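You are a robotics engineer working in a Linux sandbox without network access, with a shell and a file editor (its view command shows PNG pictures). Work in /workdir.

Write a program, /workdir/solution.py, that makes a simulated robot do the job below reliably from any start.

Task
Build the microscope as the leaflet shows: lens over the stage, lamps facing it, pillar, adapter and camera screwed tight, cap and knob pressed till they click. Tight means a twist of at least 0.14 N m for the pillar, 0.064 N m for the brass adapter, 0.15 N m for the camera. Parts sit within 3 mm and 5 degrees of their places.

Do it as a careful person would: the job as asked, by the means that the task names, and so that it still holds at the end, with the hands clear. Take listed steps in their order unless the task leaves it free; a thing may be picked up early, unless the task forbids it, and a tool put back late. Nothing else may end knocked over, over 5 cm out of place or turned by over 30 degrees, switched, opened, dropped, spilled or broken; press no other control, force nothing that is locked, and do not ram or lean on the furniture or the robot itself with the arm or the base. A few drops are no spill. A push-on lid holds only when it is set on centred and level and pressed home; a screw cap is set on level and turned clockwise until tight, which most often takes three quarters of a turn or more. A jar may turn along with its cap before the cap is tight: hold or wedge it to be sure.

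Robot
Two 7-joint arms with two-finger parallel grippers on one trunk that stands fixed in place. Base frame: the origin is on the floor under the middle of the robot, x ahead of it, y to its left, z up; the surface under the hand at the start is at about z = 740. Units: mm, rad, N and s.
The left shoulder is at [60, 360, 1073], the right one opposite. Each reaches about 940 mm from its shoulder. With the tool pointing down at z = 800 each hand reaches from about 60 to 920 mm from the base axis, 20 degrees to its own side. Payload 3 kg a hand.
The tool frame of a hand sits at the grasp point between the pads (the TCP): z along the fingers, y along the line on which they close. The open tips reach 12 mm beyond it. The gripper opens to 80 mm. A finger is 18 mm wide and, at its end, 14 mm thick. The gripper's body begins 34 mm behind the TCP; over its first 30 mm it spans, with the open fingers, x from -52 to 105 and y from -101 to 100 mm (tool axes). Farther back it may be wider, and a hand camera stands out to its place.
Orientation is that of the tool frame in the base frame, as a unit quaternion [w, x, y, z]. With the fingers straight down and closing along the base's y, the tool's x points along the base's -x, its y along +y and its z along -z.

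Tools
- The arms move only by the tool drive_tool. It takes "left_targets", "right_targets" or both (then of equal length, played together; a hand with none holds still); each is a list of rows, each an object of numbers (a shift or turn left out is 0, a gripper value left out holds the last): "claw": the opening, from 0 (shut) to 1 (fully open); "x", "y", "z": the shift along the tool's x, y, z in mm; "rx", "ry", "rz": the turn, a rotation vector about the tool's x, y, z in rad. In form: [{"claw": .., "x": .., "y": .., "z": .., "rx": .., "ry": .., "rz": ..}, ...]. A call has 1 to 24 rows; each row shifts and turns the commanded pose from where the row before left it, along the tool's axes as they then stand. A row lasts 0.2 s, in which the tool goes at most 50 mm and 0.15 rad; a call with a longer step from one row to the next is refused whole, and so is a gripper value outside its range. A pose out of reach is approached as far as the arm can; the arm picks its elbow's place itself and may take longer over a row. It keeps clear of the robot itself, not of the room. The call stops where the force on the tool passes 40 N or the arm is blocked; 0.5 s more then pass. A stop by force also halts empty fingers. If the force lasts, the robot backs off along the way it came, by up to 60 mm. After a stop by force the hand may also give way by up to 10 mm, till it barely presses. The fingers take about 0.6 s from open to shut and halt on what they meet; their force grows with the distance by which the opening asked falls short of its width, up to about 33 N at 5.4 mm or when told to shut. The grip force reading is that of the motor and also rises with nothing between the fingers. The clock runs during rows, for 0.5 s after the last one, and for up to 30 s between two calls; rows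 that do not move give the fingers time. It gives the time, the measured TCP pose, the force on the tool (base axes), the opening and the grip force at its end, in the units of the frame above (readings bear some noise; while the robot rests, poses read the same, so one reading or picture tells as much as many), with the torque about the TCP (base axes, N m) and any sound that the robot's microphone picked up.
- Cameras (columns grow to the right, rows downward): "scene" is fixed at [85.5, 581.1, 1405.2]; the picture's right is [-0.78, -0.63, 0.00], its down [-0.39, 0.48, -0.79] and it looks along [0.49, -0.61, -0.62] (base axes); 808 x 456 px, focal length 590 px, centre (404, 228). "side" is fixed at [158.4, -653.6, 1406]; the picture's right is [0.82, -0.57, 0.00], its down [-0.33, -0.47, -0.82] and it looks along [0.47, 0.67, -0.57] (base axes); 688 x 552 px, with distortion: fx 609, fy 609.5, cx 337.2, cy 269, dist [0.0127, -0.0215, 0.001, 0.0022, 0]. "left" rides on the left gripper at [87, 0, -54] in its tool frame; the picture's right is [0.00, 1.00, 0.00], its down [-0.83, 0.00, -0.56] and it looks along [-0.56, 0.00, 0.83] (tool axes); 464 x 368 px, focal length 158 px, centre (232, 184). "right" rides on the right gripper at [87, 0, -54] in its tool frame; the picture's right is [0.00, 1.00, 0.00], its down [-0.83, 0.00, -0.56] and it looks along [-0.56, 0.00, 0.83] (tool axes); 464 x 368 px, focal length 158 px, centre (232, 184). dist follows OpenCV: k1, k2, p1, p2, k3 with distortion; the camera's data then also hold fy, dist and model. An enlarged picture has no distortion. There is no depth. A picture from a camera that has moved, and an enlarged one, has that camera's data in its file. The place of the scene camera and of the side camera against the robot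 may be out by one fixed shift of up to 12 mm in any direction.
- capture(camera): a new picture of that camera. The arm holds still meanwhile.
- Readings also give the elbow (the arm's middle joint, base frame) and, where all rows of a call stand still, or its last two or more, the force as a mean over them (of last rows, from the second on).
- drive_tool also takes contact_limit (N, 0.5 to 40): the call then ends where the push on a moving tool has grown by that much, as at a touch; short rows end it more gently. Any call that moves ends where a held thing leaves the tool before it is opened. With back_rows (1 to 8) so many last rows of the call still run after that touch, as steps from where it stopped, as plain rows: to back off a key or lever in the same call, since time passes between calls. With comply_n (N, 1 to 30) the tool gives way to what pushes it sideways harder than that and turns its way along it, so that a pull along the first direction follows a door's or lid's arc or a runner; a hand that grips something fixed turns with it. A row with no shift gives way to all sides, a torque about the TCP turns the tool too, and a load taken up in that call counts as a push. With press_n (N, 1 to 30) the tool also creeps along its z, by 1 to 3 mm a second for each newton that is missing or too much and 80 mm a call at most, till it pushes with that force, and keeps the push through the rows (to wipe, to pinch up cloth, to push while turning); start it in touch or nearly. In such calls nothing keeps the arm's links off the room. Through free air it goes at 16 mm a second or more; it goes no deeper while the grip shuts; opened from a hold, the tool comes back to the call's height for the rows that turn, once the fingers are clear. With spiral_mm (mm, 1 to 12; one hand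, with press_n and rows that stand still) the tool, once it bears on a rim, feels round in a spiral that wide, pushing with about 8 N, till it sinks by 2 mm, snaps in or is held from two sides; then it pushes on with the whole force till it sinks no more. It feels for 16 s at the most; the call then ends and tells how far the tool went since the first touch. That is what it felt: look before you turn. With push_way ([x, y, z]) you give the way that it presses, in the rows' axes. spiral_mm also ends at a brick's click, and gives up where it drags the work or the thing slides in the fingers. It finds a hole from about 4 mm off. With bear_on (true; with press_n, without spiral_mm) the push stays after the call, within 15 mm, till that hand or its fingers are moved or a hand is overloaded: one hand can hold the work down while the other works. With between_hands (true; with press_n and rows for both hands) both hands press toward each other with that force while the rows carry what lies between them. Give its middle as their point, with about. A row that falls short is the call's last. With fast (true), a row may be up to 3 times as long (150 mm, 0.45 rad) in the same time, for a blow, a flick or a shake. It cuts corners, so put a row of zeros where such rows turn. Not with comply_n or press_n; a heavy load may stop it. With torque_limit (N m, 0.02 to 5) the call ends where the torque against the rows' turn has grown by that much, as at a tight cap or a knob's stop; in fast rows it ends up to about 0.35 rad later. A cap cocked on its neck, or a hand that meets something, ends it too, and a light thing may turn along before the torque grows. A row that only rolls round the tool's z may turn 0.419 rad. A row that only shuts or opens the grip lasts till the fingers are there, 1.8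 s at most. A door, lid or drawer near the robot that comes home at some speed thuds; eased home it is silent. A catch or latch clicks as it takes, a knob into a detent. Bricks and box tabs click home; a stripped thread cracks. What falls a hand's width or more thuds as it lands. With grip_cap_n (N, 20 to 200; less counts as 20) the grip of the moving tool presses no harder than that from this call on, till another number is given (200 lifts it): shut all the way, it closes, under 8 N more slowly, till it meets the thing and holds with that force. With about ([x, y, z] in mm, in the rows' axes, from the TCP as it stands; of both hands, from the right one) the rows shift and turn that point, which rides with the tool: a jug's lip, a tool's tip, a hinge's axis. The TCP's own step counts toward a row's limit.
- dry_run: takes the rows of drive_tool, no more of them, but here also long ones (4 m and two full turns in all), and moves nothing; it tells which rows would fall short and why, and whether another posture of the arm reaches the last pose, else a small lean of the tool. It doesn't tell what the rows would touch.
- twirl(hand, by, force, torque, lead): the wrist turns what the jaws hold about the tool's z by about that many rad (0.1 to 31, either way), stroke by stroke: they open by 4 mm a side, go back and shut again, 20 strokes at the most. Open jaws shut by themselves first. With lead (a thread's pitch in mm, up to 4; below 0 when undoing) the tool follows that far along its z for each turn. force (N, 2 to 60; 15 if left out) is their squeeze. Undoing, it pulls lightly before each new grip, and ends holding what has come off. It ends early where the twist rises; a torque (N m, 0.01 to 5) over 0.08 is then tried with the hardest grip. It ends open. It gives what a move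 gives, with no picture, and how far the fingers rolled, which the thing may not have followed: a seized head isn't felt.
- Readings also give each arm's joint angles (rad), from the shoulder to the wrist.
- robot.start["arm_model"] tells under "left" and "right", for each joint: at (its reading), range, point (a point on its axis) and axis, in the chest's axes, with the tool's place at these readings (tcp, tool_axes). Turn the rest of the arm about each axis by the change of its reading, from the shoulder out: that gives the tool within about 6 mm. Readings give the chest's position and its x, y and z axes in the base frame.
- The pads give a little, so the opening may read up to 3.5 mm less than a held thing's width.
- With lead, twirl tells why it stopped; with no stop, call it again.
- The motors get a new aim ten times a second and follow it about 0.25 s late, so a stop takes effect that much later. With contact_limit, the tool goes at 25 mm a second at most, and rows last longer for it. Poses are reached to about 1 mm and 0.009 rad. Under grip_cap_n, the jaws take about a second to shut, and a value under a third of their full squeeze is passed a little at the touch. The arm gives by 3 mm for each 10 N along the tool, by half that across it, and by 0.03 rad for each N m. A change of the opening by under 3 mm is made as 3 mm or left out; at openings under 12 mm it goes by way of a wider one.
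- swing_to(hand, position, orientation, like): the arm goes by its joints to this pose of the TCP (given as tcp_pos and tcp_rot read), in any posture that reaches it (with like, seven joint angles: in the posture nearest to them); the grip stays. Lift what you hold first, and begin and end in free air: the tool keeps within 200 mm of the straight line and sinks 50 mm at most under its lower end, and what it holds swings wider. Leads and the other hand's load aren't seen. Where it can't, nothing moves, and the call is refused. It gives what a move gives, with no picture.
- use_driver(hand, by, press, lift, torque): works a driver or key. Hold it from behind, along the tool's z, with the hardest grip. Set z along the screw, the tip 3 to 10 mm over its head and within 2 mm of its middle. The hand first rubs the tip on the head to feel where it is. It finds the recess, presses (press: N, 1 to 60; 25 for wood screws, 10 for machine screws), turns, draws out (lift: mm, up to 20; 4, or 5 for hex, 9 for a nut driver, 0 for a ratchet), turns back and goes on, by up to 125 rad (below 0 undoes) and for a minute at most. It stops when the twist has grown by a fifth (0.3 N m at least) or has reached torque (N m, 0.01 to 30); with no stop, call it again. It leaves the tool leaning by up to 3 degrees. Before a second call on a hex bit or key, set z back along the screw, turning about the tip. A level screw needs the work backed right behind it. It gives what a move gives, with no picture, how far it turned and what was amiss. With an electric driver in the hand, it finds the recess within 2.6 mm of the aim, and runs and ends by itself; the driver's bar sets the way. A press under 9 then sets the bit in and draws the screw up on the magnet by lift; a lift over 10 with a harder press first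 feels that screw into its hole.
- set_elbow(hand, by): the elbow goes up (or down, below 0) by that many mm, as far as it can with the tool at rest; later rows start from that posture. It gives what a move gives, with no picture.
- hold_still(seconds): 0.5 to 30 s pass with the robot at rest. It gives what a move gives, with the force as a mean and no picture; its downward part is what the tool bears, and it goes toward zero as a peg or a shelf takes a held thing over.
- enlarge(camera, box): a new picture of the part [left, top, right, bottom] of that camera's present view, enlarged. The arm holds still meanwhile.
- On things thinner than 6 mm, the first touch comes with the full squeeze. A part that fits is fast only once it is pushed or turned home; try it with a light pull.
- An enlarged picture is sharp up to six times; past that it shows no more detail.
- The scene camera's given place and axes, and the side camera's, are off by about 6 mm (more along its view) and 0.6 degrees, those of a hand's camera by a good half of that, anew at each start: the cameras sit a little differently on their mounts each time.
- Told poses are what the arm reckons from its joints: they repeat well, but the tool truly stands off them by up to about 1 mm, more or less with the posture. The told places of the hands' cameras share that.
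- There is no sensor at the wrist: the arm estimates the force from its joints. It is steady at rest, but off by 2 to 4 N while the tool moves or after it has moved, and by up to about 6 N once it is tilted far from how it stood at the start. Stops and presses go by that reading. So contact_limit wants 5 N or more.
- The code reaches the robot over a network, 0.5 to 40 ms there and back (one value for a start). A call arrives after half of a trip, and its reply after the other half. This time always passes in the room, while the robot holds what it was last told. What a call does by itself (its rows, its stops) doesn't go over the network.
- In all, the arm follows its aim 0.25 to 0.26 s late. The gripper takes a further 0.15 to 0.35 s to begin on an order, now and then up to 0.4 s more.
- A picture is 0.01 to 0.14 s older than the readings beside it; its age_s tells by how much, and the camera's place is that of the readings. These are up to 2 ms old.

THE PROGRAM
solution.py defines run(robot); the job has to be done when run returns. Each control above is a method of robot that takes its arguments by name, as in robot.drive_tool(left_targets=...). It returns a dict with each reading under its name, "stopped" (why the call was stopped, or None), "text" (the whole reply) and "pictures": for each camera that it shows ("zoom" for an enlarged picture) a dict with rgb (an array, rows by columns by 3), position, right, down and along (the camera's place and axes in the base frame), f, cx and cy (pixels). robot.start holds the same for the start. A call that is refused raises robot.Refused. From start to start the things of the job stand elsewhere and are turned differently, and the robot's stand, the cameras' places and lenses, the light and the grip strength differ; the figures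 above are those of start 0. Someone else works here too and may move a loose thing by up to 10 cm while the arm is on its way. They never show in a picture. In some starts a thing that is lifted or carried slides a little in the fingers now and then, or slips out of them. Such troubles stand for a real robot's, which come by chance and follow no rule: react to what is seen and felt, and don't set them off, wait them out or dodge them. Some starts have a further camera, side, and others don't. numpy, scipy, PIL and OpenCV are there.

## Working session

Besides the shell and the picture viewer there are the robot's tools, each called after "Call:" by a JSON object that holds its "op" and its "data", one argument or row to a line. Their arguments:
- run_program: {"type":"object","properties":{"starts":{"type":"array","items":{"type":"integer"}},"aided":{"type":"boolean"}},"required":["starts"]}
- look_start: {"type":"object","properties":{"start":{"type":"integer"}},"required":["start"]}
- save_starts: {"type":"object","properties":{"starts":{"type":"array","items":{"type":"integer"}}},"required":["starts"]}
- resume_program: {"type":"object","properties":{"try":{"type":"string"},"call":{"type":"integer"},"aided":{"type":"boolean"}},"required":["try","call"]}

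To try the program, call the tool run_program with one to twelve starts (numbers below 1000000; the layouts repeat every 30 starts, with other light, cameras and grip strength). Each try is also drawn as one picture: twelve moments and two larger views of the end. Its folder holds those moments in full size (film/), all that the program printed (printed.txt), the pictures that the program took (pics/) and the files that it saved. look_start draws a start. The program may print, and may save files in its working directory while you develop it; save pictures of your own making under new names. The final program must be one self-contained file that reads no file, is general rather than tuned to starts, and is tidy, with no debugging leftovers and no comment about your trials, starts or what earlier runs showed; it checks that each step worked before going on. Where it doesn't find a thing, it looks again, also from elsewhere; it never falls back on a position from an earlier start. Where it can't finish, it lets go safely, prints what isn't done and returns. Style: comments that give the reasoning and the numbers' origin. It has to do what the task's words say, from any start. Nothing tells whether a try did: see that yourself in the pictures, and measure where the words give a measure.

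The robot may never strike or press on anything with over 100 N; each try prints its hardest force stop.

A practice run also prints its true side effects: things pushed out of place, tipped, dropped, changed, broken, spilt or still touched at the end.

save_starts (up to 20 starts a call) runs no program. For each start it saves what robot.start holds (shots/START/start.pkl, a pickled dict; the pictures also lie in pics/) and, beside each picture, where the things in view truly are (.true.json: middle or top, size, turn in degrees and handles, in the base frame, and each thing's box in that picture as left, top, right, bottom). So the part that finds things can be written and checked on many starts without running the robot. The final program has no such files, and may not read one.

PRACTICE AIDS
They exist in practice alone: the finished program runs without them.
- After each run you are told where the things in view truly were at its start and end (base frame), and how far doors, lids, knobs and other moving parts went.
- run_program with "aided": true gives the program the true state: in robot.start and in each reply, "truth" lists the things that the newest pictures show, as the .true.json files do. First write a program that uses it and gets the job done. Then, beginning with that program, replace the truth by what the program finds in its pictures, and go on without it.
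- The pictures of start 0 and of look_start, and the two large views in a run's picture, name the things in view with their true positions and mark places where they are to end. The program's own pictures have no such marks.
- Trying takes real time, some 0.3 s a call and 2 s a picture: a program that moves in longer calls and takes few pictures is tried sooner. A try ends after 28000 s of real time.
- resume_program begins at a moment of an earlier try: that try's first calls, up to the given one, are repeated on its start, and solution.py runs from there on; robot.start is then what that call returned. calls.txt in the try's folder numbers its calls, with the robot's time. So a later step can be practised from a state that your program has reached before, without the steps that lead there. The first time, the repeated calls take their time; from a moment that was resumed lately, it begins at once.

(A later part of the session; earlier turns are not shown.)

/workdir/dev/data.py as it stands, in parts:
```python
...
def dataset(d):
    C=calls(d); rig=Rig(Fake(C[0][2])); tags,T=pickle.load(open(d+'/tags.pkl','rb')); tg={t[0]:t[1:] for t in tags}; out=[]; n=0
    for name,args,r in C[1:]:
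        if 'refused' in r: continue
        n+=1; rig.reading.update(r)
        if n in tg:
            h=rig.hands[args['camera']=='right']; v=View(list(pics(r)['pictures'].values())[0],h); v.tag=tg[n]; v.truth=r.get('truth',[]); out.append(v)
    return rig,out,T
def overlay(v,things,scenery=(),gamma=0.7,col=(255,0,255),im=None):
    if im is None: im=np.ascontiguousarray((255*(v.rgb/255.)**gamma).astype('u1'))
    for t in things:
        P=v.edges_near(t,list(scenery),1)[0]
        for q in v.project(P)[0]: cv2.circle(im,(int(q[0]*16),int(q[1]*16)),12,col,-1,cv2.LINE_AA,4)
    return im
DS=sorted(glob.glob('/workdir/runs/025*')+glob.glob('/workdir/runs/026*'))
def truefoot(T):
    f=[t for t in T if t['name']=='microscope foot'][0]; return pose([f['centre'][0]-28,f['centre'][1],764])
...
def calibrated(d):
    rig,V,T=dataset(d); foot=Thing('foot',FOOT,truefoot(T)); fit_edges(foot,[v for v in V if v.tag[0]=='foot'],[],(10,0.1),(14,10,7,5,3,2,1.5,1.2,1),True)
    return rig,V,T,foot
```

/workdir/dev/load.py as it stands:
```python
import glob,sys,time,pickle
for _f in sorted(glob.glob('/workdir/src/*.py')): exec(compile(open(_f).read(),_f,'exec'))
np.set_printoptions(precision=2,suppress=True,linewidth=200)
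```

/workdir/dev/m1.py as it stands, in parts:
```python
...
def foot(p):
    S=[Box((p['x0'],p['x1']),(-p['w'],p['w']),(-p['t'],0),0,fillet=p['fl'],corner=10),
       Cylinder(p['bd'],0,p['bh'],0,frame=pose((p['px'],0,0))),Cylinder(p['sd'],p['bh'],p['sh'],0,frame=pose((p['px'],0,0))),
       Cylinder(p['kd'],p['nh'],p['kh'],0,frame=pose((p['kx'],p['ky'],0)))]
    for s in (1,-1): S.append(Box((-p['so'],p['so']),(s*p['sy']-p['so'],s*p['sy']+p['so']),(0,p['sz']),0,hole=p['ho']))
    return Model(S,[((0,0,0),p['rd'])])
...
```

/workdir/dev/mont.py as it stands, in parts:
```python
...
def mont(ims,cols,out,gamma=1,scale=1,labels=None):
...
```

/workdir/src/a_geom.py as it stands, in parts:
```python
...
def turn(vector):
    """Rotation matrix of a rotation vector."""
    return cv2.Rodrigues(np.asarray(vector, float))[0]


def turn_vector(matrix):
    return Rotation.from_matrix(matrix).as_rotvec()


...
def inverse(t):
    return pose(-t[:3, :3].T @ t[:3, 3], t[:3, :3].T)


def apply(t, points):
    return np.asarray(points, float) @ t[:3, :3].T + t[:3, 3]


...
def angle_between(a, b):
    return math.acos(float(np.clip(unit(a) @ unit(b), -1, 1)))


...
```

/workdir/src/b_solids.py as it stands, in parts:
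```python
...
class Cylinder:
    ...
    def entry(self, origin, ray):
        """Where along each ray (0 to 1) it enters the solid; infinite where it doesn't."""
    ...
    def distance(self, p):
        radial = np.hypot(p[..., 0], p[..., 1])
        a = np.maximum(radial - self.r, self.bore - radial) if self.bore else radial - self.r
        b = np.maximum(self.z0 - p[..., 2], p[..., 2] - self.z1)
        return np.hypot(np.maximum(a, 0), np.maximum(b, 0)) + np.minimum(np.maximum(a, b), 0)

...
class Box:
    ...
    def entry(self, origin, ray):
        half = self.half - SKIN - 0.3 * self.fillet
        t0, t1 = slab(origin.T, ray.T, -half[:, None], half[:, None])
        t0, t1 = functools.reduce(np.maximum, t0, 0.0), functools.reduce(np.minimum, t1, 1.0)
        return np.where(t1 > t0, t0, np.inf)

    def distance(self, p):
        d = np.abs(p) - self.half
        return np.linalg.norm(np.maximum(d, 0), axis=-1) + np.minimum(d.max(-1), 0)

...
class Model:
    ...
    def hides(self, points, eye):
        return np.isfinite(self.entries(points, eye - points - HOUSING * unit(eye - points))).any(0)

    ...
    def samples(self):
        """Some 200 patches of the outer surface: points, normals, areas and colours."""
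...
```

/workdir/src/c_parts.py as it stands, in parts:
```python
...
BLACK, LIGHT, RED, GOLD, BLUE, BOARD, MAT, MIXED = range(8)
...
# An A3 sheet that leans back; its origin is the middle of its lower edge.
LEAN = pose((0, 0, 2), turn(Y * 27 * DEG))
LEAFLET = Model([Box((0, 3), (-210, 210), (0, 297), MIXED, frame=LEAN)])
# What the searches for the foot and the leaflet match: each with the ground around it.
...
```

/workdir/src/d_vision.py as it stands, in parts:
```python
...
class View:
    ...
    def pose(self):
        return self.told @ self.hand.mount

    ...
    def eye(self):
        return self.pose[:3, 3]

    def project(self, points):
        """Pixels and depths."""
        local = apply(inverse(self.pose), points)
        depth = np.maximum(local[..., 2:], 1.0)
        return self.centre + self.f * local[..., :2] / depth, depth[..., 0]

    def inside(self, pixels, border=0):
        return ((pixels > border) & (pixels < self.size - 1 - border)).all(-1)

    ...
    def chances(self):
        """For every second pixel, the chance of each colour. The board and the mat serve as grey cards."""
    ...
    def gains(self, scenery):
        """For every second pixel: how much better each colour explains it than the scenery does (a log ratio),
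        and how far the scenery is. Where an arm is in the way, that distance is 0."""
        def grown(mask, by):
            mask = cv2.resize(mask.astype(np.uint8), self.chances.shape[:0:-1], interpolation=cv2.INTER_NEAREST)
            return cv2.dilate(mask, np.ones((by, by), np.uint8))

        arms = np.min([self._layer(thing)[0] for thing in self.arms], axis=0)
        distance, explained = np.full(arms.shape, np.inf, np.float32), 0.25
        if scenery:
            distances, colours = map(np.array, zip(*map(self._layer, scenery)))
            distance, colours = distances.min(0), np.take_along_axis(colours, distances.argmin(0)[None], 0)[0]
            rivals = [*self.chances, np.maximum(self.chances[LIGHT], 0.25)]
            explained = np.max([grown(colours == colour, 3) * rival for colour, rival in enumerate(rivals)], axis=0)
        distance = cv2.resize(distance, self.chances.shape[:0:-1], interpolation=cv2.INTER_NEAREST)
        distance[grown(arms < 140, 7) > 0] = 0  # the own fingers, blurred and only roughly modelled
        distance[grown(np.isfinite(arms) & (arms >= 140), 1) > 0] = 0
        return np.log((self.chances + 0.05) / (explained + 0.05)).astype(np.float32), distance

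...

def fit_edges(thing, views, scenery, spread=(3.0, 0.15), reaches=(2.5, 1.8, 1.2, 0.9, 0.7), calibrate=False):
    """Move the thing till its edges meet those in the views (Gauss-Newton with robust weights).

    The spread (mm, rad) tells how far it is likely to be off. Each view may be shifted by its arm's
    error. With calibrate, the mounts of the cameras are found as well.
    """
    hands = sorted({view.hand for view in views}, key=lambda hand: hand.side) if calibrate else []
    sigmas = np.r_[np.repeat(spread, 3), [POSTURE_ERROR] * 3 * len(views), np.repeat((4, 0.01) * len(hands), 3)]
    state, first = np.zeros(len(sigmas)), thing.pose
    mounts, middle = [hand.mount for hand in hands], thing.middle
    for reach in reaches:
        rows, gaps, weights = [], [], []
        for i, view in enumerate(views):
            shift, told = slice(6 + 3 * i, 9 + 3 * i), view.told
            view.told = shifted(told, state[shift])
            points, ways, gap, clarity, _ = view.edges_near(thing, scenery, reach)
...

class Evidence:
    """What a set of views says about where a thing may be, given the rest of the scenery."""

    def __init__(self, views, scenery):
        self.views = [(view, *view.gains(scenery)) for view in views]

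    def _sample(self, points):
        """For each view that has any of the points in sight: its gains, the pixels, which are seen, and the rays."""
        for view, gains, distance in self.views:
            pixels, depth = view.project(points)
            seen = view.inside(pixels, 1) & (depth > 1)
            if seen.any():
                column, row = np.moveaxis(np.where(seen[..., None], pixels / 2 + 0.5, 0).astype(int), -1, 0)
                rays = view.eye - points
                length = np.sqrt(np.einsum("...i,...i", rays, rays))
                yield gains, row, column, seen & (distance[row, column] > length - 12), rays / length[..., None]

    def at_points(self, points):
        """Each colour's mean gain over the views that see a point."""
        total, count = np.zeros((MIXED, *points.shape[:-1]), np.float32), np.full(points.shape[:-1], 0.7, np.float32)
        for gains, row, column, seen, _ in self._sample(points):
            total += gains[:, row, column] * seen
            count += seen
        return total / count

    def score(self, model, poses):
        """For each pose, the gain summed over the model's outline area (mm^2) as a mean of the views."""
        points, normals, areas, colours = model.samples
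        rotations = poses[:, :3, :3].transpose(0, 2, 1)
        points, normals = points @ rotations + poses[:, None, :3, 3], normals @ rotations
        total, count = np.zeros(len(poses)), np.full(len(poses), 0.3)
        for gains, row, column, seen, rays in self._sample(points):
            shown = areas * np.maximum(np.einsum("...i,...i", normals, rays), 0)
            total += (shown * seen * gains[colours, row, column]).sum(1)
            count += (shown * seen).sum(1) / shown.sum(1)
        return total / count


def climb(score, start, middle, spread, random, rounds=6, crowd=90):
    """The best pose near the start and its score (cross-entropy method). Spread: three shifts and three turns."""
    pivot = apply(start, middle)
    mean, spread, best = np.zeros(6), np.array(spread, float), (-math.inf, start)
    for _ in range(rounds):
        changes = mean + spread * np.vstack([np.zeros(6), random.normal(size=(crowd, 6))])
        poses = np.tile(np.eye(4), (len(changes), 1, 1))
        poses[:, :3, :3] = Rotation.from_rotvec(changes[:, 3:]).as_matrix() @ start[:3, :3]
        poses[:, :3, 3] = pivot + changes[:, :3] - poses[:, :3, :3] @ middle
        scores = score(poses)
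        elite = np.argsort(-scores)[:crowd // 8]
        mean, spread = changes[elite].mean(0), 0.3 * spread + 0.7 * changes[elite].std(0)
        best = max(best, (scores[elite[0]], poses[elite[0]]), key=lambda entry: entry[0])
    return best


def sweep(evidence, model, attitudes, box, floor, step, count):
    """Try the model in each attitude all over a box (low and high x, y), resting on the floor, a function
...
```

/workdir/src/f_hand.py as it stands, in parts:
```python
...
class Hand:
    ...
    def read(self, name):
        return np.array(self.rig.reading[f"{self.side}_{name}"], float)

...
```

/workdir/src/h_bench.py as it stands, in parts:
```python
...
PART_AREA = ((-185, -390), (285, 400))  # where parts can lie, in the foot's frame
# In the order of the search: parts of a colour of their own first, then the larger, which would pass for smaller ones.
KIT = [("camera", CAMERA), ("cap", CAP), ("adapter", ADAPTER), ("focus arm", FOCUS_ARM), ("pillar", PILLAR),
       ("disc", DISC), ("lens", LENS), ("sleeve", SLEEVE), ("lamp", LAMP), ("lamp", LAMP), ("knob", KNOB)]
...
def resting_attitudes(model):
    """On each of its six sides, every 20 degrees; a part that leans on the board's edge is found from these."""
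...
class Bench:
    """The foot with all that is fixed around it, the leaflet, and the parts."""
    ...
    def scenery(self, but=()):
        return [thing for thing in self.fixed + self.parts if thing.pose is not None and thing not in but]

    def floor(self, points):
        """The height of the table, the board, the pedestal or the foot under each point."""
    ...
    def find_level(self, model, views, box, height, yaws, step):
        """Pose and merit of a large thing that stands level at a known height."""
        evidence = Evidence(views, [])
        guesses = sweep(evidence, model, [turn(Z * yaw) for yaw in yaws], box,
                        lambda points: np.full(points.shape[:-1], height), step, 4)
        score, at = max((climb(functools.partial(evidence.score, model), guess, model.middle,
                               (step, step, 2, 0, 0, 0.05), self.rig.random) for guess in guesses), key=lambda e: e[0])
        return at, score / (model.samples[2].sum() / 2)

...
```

```bash
cd /workdir; python3 - <<'E'
s=open('src/d_vision.py').read()
a=s.index("class Evidence:"); b=s.index("def climb(")
s=s[:a]+'''class Evidence:
    """What a set of views says about where a thing may be, given the rest of the scenery."""

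    def __init__(self, views, scenery):
        self.maps = {view: view.gains(scenery) for view in views}

    def _sample(self, view, points):
        """The points' pixels in the view's maps, whether they are in sight, and the ways to the eye."""
        pixels, depth = view.project(points)
        seen = view.inside(pixels, 1) & (depth > 1)
        column, row = np.moveaxis(np.where(seen[..., None], pixels / 2 + 0.5, 0).astype(int), -1, 0)
        rays = view.eye - points
        length = np.sqrt(np.einsum("...i,...i", rays, rays))
        return row, column, seen & (self.maps[view][1][row, column] > length - 12), rays / length[..., None]

    def at_points(self, points):
        """Each colour's mean gain over the views that see a point."""
        total, count = np.zeros((MIXED, *points.shape[:-1]), np.float32), np.full(points.shape[:-1], 0.7, np.float32)
        for view, (gains, _) in self.maps.items():
            row, column, seen, _ = self._sample(view, points)
            total += gains[:, row, column] * seen
            count += seen
        return total / count

    def judge(self, model, near):
        """A function that gives poses near the given one their merit: the mean gain over the model's outline
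        and over the views that show it, scaled so that a full match on a plain ground is about 1."""
        points, normals, areas, colours = model.samples
        shares = {view: self._sample(view, apply(near, points))[2].mean() for view in self.maps}
        views = [view for view, share in shares.items() if share > 0.4 * max(shares.values())]
        full = 0.75 * areas.sum() * (0.3 + len(views))  # the mean outline is a quarter of the surface; the most gain is 3

        def merit(poses):
            rotations = poses[:, :3, :3].transpose(0, 2, 1)
            placed, facing, total = points @ rotations + poses[:, None, :3, 3], normals @ rotations, np.zeros(len(poses))
            for view in views:
                row, column, seen, rays = self._sample(view, placed)
                shown = areas * seen * np.maximum(np.einsum("...i,...i", facing, rays), 0)
                total += (shown * self.maps[view][0][colours, row, column]).sum(1)
            return total / full

        return merit


'''+s[b:]
open('src/d_vision.py','w').write(s)
s=open('src/h_bench.py').read()
a=s.index("        score, at = max(")
s=s[:a]+'''        return max((climb(evidence.judge(model, guess), guess, model.middle, (step, step, 1, 0, 0, 0.05), self.rig.random)
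                    for guess in guesses), key=lambda entry: entry[0])

    def candidates(self, part, views, box, count):
        """Where the part may lie within a box, by its colours: (merit, pose), the best first."""
        model, evidence, found = part.model, Evidence(views, self.scenery(but=[part])), []

        def merit(poses):
            points = model.samples[0][::2] @ poses[:, :3, :3].transpose(0, 2, 1) + poses[:, None, :3, 3]
            gap = (points[..., 2] - self.floor(points)).min(1)
            return judge(poses) - 0.015 * np.maximum(gap - 2, 0) - 0.03 * np.maximum(-gap - 1, 0)

        step, swivel = float(np.clip(model.radius / 7, 4, 8)), min(0.25, 9 / model.radius)
        for guess in sweep(evidence, model, resting_attitudes(model), box, self.floor, step, count):
            judge = evidence.judge(model, guess)
            found.append(climb(merit, guess, model.middle, [4] * 3 + [swivel] * 3, self.rig.random))
        return sorted(found, key=lambda entry: -entry[0])
'''
open('src/h_bench.py','w').write(s)
s=open('src/c_parts.py').read()
s=s.replace("LEAN = pose((0, 0, 2), turn(Y * 27 * DEG))","LEAN = pose((0, 0, 4), turn(Y * 29 * DEG))").replace("Box((0, 3), (-210, 210), (0, 297)","Box((0, 1.5), (-210, 210), (0, 297)")
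open('src/c_parts.py','w').write(s)
s=open('src/d_vision.py').read()
s=s.replace("spread=(3.0, 0.15)","spread=(3, 3, 3, 0.15, 0.15, 0.15)").replace("np.r_[np.repeat(spread, 3), [POST","np.r_[spread, [POST").replace("The spread (mm, rad) tells","The spread (three shifts, three turns) tells")
open('src/d_vision.py','w').write(s)
s=open('dev/data.py').read()
s=s.replace("(10,0.1)","(10,10,10,.01,.01,.1)")
s+='''
TN={'disc':'stage disc','knob':'dimmer knob','sleeve':'height sleeve','cap':'pillar cap','lens':'zoom lens','adapter':'brass adapter'}
def bench(d):
    rig,V,T=dataset(d); B=Bench(rig); B.foot.pose=truefoot(T)
    fit_edges(B.foot,[v for v in V if v.tag[0]=='foot'],[],(10,10,10,.01,.01,.1),(14,10,7,5,3,2,1.5,1.2,1),True); B.board.pose=B.table.pose=B.foot.pose
    lf=[t for t in T if t['name']=='microscope leaflet'][0]; a=(lf['yaw']+90)*DEG; B.leaflet.pose=pose([*lf['centre'][:2],740],turn(Z*a))@pose([-96.5,0,0])
    return rig,V,T,B
'''
open('dev/data.py','w').write(s)
E
cat > /tmp/u.py <<'E'
exec(open('dev/data.py').read())
rig,V,T,B=bench(DS[5]); F=B.foot.pose; vs=[v for v in V if v.tag[0] in('survey','leaflet')]; box=apply(F,np.c_[PART_AREA,[0,0]])[:,:2]
for p in B.parts[:8]:
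    c=B.candidates(p,vs,box,8); p.pose=c[0][1]
    print(p.name,[(round(m,2),*(apply(inverse(F)@x,p.model.middle)).round().astype(int).tolist(),round(np.degrees(angle_between(x[:3,2],Z)))) for m,x in c[:5]])
out=[]; E=Evidence(vs,B.fixed)
for v in vs[9:15]+vs[:1]+vs[4:5]:
    g,dd=E.maps[v]; gi=np.clip(128+42*np.dstack([g[BLACK],g[LIGHT],g[2:5].max(0)]),0,255); gi[dd==0]=(90,60,30)
    out+=[overlay(v,B.parts[:8]),cv2.resize(gi.astype('u1'),None,fx=2,fy=2)]
mont(out,4,'pics/a.png',scale=0.7)
E
python3 /tmp/u.py
```

```text
camera [(np.float64(0.5), -113, -50, 8, 4), (np.float64(0.46), -110, -54, 9, 80), (np.float64(0.45), -111, -55, 10, 76), (np.float64(0.42), -109, -48, 7, 85), (np.float64(0.41), -109, -48, 8, 83)]
cap [(np.float64(0.9), 167, -260, -11, 163), (np.float64(0.9), 168, -260, -11, 17), (np.float64(0.83), 166, -259, -7, 20), (np.float64(0.83), 166, -258, -9, 159), (np.float64(0.8), 165, -259, -8, 176)]
adapter [(np.float64(0.77), 98, -298, 4, 5), (np.float64(0.71), 97, -298, 1, 178), (np.float64(0.66), 97, -298, 2, 87), (np.float64(0.65), 97, -299, 1, 94), (np.float64(0.65), 98, -298, 2, 82)]
focus arm [(np.float64(0.78), -66, 291, -5, 168), (np.float64(0.76), -62, 291, 2, 3), (np.float64(0.52), -64, 291, 10, 100), (np.float64(0.48), -75, 290, 11, 81), (np.float64(0.44), -81, 316, 42, 75)]
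pillar [(np.float64(0.28), 117, 132, 73, 3), (np.float64(0.23), 115, 131, 74, 178), (np.float64(0.07), 295, 131, -5, 84), (np.float64(0.06), 131, -130, 73, 177), (np.float64(0.06), 138, -133, 74, 5)]
disc [(np.float64(1.22), -86, 139, -1, 3), (np.float64(1.21), -86, 140, -1, 176), (np.float64(0.89), -92, 143, 14, 134), (np.float64(0.89), -92, 143, 15, 47), (np.float64(0.85), -94, 143, 16, 55)]
lens [(np.float64(0.44), 213, 279, -2, 88), (np.float64(0.41), 212, 278, -1, 88), (np.float64(0.36), 209, 282, -2, 83), (np.float64(0.27), 140, -135, 22, 2), (np.float64(0.2), 200, 285, 12, 163)]
sleeve [(np.float64(0.24), 134, -135, 21, 10), (np.float64(0.08), 155, -141, 2, 87), (np.float64(0.08), 149, -141, 5, 84), (np.float64(0.06), 143, -130, 4, 87), (np.float64(0.05), 288, 128, -3, 96)]
```

View /workdir/pics/a.png

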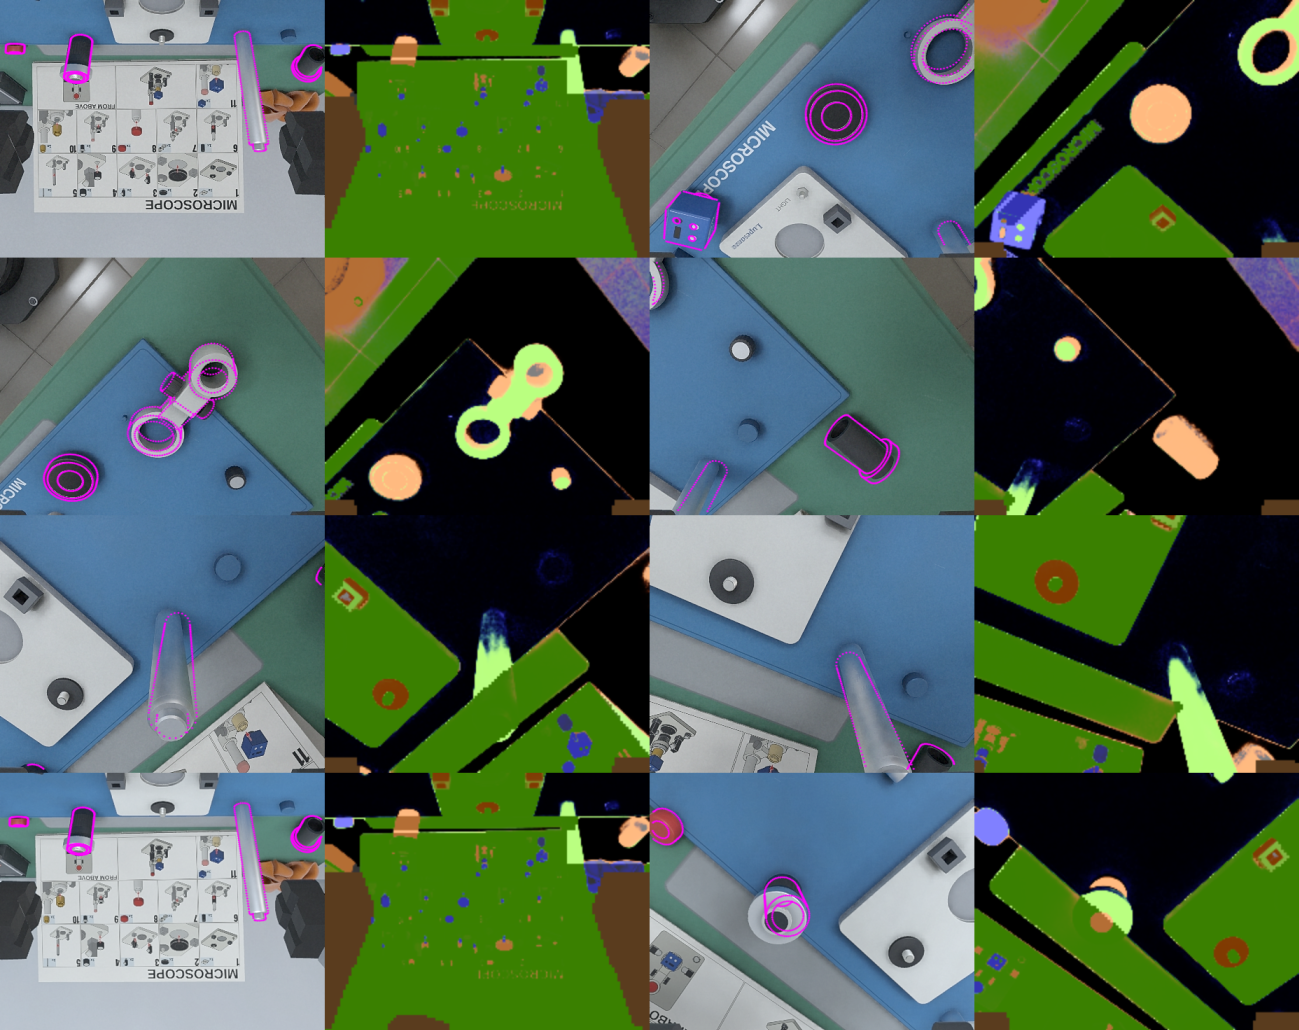

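```bash
cd /workdir; python3 - <<'E'
s=open('src/d_vision.py').read()
a=s.index("        shares = {view:"); b=s.index("def climb(")
s=s[:a]+'''        shares = {view: self._sample(view, apply(near, points))[2].mean() for view in self.maps}
        views = {view: areas * ~model.hides(points + 0.5 * normals, apply(inverse(near), view.eye))
                 for view, share in shares.items() if share > 0.4 * max(shares.values())}
        full = 0.75 * areas.sum() * (0.3 + len(views))  # the mean outline is a quarter of the surface; the most gain is 3

        def merit(poses):
            rotations = poses[:, :3, :3].transpose(0, 2, 1)
            placed, facing, total = points @ rotations + poses[:, None, :3, 3], normals @ rotations, np.zeros(len(poses))
            for view, open_areas in views.items():
                row, column, seen, rays = self._sample(view, placed)
                gains = self.maps[view][0][colours, row, column]
                shown = open_areas * seen * np.maximum(np.einsum("...i,...i", facing, rays), 0)
                total += (shown * np.minimum(gains, 1.6 * gains)).sum(1)  # a wrong colour tells more than a right one
            return total / full

        return merit


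'''+s[b:]
s=s.replace("np.maximum(self.chances[LIGHT], 0.25)]","np.maximum(self.chances[LIGHT], 0.2)]")
open('src/d_vision.py','w').write(s)
s=open('src/h_bench.py').read()
s=s.replace("""# In the order of the search: parts of a colour of their own first, then the larger, which would pass for smaller ones.
""","")
s+='''
    def assign(self, parts, views, box):
        """Find the parts in the views. A small part's shape fits into a larger one's outline, so whichever
        explains the most goes first, and those that wanted the same place look again."""
        def best(part):
            merit, at = self.candidates(part, views, box, 8)[0]
            return merit * part.model.samples[2].sum(), merit, at

        for part in parts:
            part.pose = None
        waiting = {part: best(part) for part in parts}
        while waiting:
            part = max(waiting, key=lambda p: waiting[p][0])
            _, merit, at = waiting.pop(part)
            part.merit = merit
            if merit > FAINT:
                part.pose, part.margin = at, 3.0
                for other, (_, _, wanted) in waiting.items():
                    if part.distance(apply(wanted, other.model.shell), 5).min() < 2:
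                        waiting[other] = best(other)
'''
s=s.replace("KIT = [","FAINT = 0.08  # merit under which a part counts as not seen\nKIT = [")
open('src/h_bench.py','w').write(s)
E
cat > /tmp/t.py <<'E'
exec(open('dev/data.py').read())
for d in DS[int(sys.argv[1])::2]:
    rig,V,T,B=bench(d); F=B.foot.pose; L=B.leaflet.pose
    vs=[v for v in V if v.tag[0] in('leaflet','survey')]
    m,at=B.find_level(LEAFLET_ON_MAT,vs,apply(F,[[180,-170,0],[360,170,0]])[:,:2],F[2,3]-25,np.arange(-24,25,3)*DEG,8); B.leaflet.pose=at
    msg=d[-2:]+' leaf %.2f %s'%(m,(inverse(L)@at)[:3,3].round())
    s=fit_edges(B.leaflet,vs,B.scenery(),(8,8,1,.002,.01,.03),(10,7,5,3,2,1.5)); e=inverse(L)@B.leaflet.pose
    msg+=' %.2f %s %s'%(s,e[:3,3].round(),np.degrees(turn_vector(e[:3,:3])).round(1)); t0=time.time()
    B.assign(B.parts,vs,apply(F,np.c_[PART_AREA,[0,0]])[:,:2])
    for p in B.parts:
        if p.pose is None: msg+=' %s NONE %.2f|'%(p.name[:4],p.merit); continue
        t=min((t for t in T if t['name']==TN.get(p.name,p.name)),key=lambda t:np.linalg.norm(p.middle-t['centre']))
        tl=np.degrees(angle_between(p.pose[:3,2],Z)); te=abs(tl-t['tilt']); te=min(te,abs(180-tl-t['tilt'])) if p.name=='sleeve' else te
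        msg+=' %s %.2f e%.0f t%.0f|'%(p.name[:2],p.merit,np.linalg.norm(p.middle-t['centre']),te)
    print(msg,'%.0fs'%(time.time()-t0),flush=True)
E
export OMP_NUM_THREADS=1; (python3 /tmp/t.py 0 > /tmp/o0 2>&1 &  python3 /tmp/t.py 1 > /tmp/o1 2>&1; wait); cat /tmp/o0 /tmp/o1
```

```text
37 leaf 0.06 [ 6.  1. -1.] 0.18 [ 0. -0. -1.] [-0.   0.1  0.4] ca 0.39 e1 t2| ca 1.06 e1 t177| ad 0.64 e2 t7| fo 0.94 e4 t168| pi 0.17 e316 t174| di 1.17 e2 t7| le 0.43 e271 t11| sl 0.27 e279 t73| la 0.87 e1 t1| la 0.84 e2 t4| kn 0.61 e1 t11| 18s
31 leaf 0.31 [-0.  0.  0.] 0.18 [-2.  0.  1.] [0.1 0.2 0.1] ca 0.67 e2 t2| ca 0.95 e7 t42| ad 0.76 e1 t6| fo 0.62 e5 t169| pi 0.22 e1 t177| di 1.21 e2 t7| le 0.36 e6 t10| sl 0.30 e6 t9| la 0.71 e1 t5| la 0.61 e1 t3| kn 0.52 e595 t61| 24s
39 leaf 0.01 [9. 1. 6.] 0.11 [ 6. -1.  2.] [-0.1 -0.4  1.7] ca 0.51 e1 t6| ca 0.93 e5 t114| ad 0.70 e3 t5| fo 0.65 e1 t3| pi 0.19 e202 t88| di 1.22 e3 t5| le 0.38 e2 t5| sl 0.69 e1 t0| la 0.58 e1 t1| la 0.72 e1 t1| kn 0.68 e3 t17| 23s
46 leaf 0.36 [-2.  1. -1.] 0.18 [ 0. -2.  1.] [-0.1  0.1  0.5] ca 0.54 e1 t7| ca 0.93 e1 t4| ad 0.76 e3 t0| fo 0.67 e5 t168| pi 0.20 e1 t176| di 1.22 e2 t175| le 0.55 e2 t7| sl 0.64 e2 t1| la 0.64 e1 t1| la 0.38 e1 t3| kn 0.82 e4 t55| 23s
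54 leaf 0.29 [3. 4. 0.] 0.14 [1. 1. 1.] [0.  0.1 0.5] ca 0.29 e2 t4| ca 0.93 e7 t139| ad 0.79 e2 t3| fo 0.83 e5 t172| pi 0.15 e136 t91| di 1.23 e2 t175| le 0.43 e3 t3| sl 0.42 e5 t8| la 0.72 e1 t0| la 0.83 e1 t2| kn 0.69 e1 t5| 24s
57 leaf 0.39 [-0.  3. -1.] 0.21 [ 0. -0.  1.] [ 0.   0.1 -0.2] ca 0.60 e1 t4| ca 0.90 e6 t134| ad 0.68 e4 t73| fo 0.82 e6 t168| pi 0.31 e3 t176| di 1.23 e2 t177| le 0.41 e2 t7| sl 0.30 e2 t5| la 0.41 e523 t2| la 0.67 e2 t5| kn 0.69 e4 t26| 24s
38 leaf 0.11 [ 1.  2. -0.] 0.15 [ 1. -0.  1.] [0.  0.2 0.5] ca 0.34 e1 t4| ca 0.97 e3 t11| ad 0.49 e2 t13| fo 0.92 e6 t169| pi 0.10 e2 t171| di 1.18 e2 t6| le 0.38 e3 t0| sl 0.58 e2 t8| la 0.79 e4 t4| la 0.84 e3 t1| kn 0.62 e4 t47| 15s
34 leaf 0.32 [-0.  5.  1.] 0.17 [-1.  3.  0.] [ 0.1  0.3 -0.3] ca 0.37 e2 t3| ca 0.92 e3 t36| ad 0.73 e1 t2| fo 0.86 e7 t168| pi 0.15 e209 t7| di 1.22 e1 t5| le 0.44 e4 t3| sl 0.53 e2 t3| la 0.92 e1 t2| la 0.83 e2 t2| kn 0.43 e2 t87| 27s
44 leaf 0.34 [2. 3. 2.] 0.21 [-1.  0.  3.] [-0.   0.   0.4] ca 0.52 e2 t7| ca 0.90 e2 t13| ad 0.72 e3 t3| fo 0.76 e2 t5| pi 0.25 e5 t7| di 1.21 e3 t3| le 0.28 e4 t0| sl 0.75 e1 t1| la 0.83 e3 t3| la 0.91 e2 t3| kn 0.89 e2 t5| 21s
52 leaf 0.24 [6. 2. 0.] 0.16 [ 0. -0.  1.] [ 0.1  0.2 -0.1] ca 0.37 e3 t4| ca 0.98 e1 t177| ad 0.74 e2 t3| fo 0.60 e6 t168| pi 0.19 e2 t179| di 1.20 e2 t174| le 0.44 e2 t0| sl 0.68 e2 t0| la 0.42 e2 t4| la 0.89 e2 t4| kn 0.53 e3 t94| 20s
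56 leaf 0.35 [-1.  0. -0.] 0.17 [ 1. -1.  1.] [0.  0.1 0.4] ca 0.26 e0 t8| ca 1.03 e1 t2| ad 0.79 e1 t3| fo 0.88 e6 t167| pi 0.13 e6 t176| di 1.22 e3 t5| le 0.40 e3 t7| sl 0.61 e3 t0| la 0.87 e1 t2| la 0.84 e4 t2| kn 0.74 e2 t7| 22s
59 leaf 0.25 [9. 4. 1.] 0.14 [11.  0. -2.] [ 0.1 -1.9  0.5] ca 0.53 e1 t2| ca 1.01 e2 t117| ad 0.80 e2 t0| fo 0.68 e5 t168| pi 0.24 e242 t90| di 1.24 e2 t4| le 0.21 e6 t9| slee NONE 0.02| la 0.57 e489 t77| la 0.79 e2 t2| kn 0.79 e4 t20| 28s
```

```bash
cd /workdir && ls -la . src dev && wc -l src/*.py
```

```text
.:
total 40
drwxr-xr-x  8 agent agent 4096 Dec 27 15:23 .
drwxr-xr-x 22 root  root  4096 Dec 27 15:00 ..
drwxr-xr-x  3 agent agent 4096 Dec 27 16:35 dev
drwxr-xr-x  2 agent agent 4096 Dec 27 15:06 pics
drwxr-xr-x 38 agent agent 4096 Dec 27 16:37 runs
drwxr-xr-x 32 agent agent 4096 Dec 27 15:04 shots
-rw-r--r--  1 agent agent 3155 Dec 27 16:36 solution.py
drwxr-xr-x  2 agent agent 4096 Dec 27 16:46 src
drwxr-xr-x  3 agent agent 4096 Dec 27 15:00 start0

dev:
total 92
drwxr-xr-x 3 agent agent 4096 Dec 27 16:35 .
drwxr-xr-x 8 agent agent 4096 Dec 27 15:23 ..
drwxr-xr-x 2 agent agent 4096 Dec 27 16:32 __pycache__
-rw-r--r-- 1 agent agent  176 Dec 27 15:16 cal15r.npy
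-rw-r--r-- 1 agent agent 2075 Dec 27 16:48 data.py
-rw-r--r-- 1 agent agent 3022 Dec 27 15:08 ex.py
-rw-r--r-- 1 agent agent 2752 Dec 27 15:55 ey.py
-rw-r--r-- 1 agent agent 2226 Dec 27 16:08 ez.py
-rw-r--r-- 1 agent agent 4142 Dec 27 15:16 fit0.py
-rw-r--r-- 1 agent agent 4140 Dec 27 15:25 fit1.py
-rw-r--r-- 1 agent agent 1342 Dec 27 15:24 k1.py
-rw-r--r-- 1 agent agent  249 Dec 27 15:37 ll.sh
-rw-r--r-- 1 agent agent  180 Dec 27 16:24 load.py
-rw-r--r-- 1 agent agent  987 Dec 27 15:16 m1.py
-rw-r--r-- 1 agent agent 2636 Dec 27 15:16 m2.py
-rw-r--r-- 1 agent agent  742 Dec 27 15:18 m3.py
-rw-r--r-- 1 agent agent 3506 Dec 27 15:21 m4.py
-rw-r--r-- 1 agent agent 3506 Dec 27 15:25 m5.py
-rw-r--r-- 1 agent agent 2220 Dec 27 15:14 mont.py
-rw-r--r-- 1 agent agent 1446 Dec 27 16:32 rec.py
-rw-r--r-- 1 agent agent  296 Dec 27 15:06 tr.py

src:
total 88
drwxr-xr-x 2 agent agent  4096 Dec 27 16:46 .
drwxr-xr-x 8 agent agent  4096 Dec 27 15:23 ..
-rw-r--r-- 1 agent agent  1908 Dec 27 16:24 a_geom.py
-rw-r--r-- 1 agent agent 12664 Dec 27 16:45 b_solids.py
-rw-r--r-- 1 agent agent  6586 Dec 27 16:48 c_parts.py
-rw-r--r-- 1 agent agent 16141 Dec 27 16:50 d_vision.py
-rw-r--r-- 1 agent agent  5480 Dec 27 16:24 e_arm.py
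-rw-r--r-- 1 agent agent 13273 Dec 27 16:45 f_hand.py
-rw-r--r-- 1 agent agent  4076 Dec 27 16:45 g_look.py
-rw-r--r-- 1 agent agent  4727 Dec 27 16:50 h_bench.py
   77 src/a_geom.py
  259 src/b_solids.py
   98 src/c_parts.py
  268 src/d_vision.py
   93 src/e_arm.py
  268 src/f_hand.py
   77 src/g_look.py
   87 src/h_bench.py
 1227 total
```

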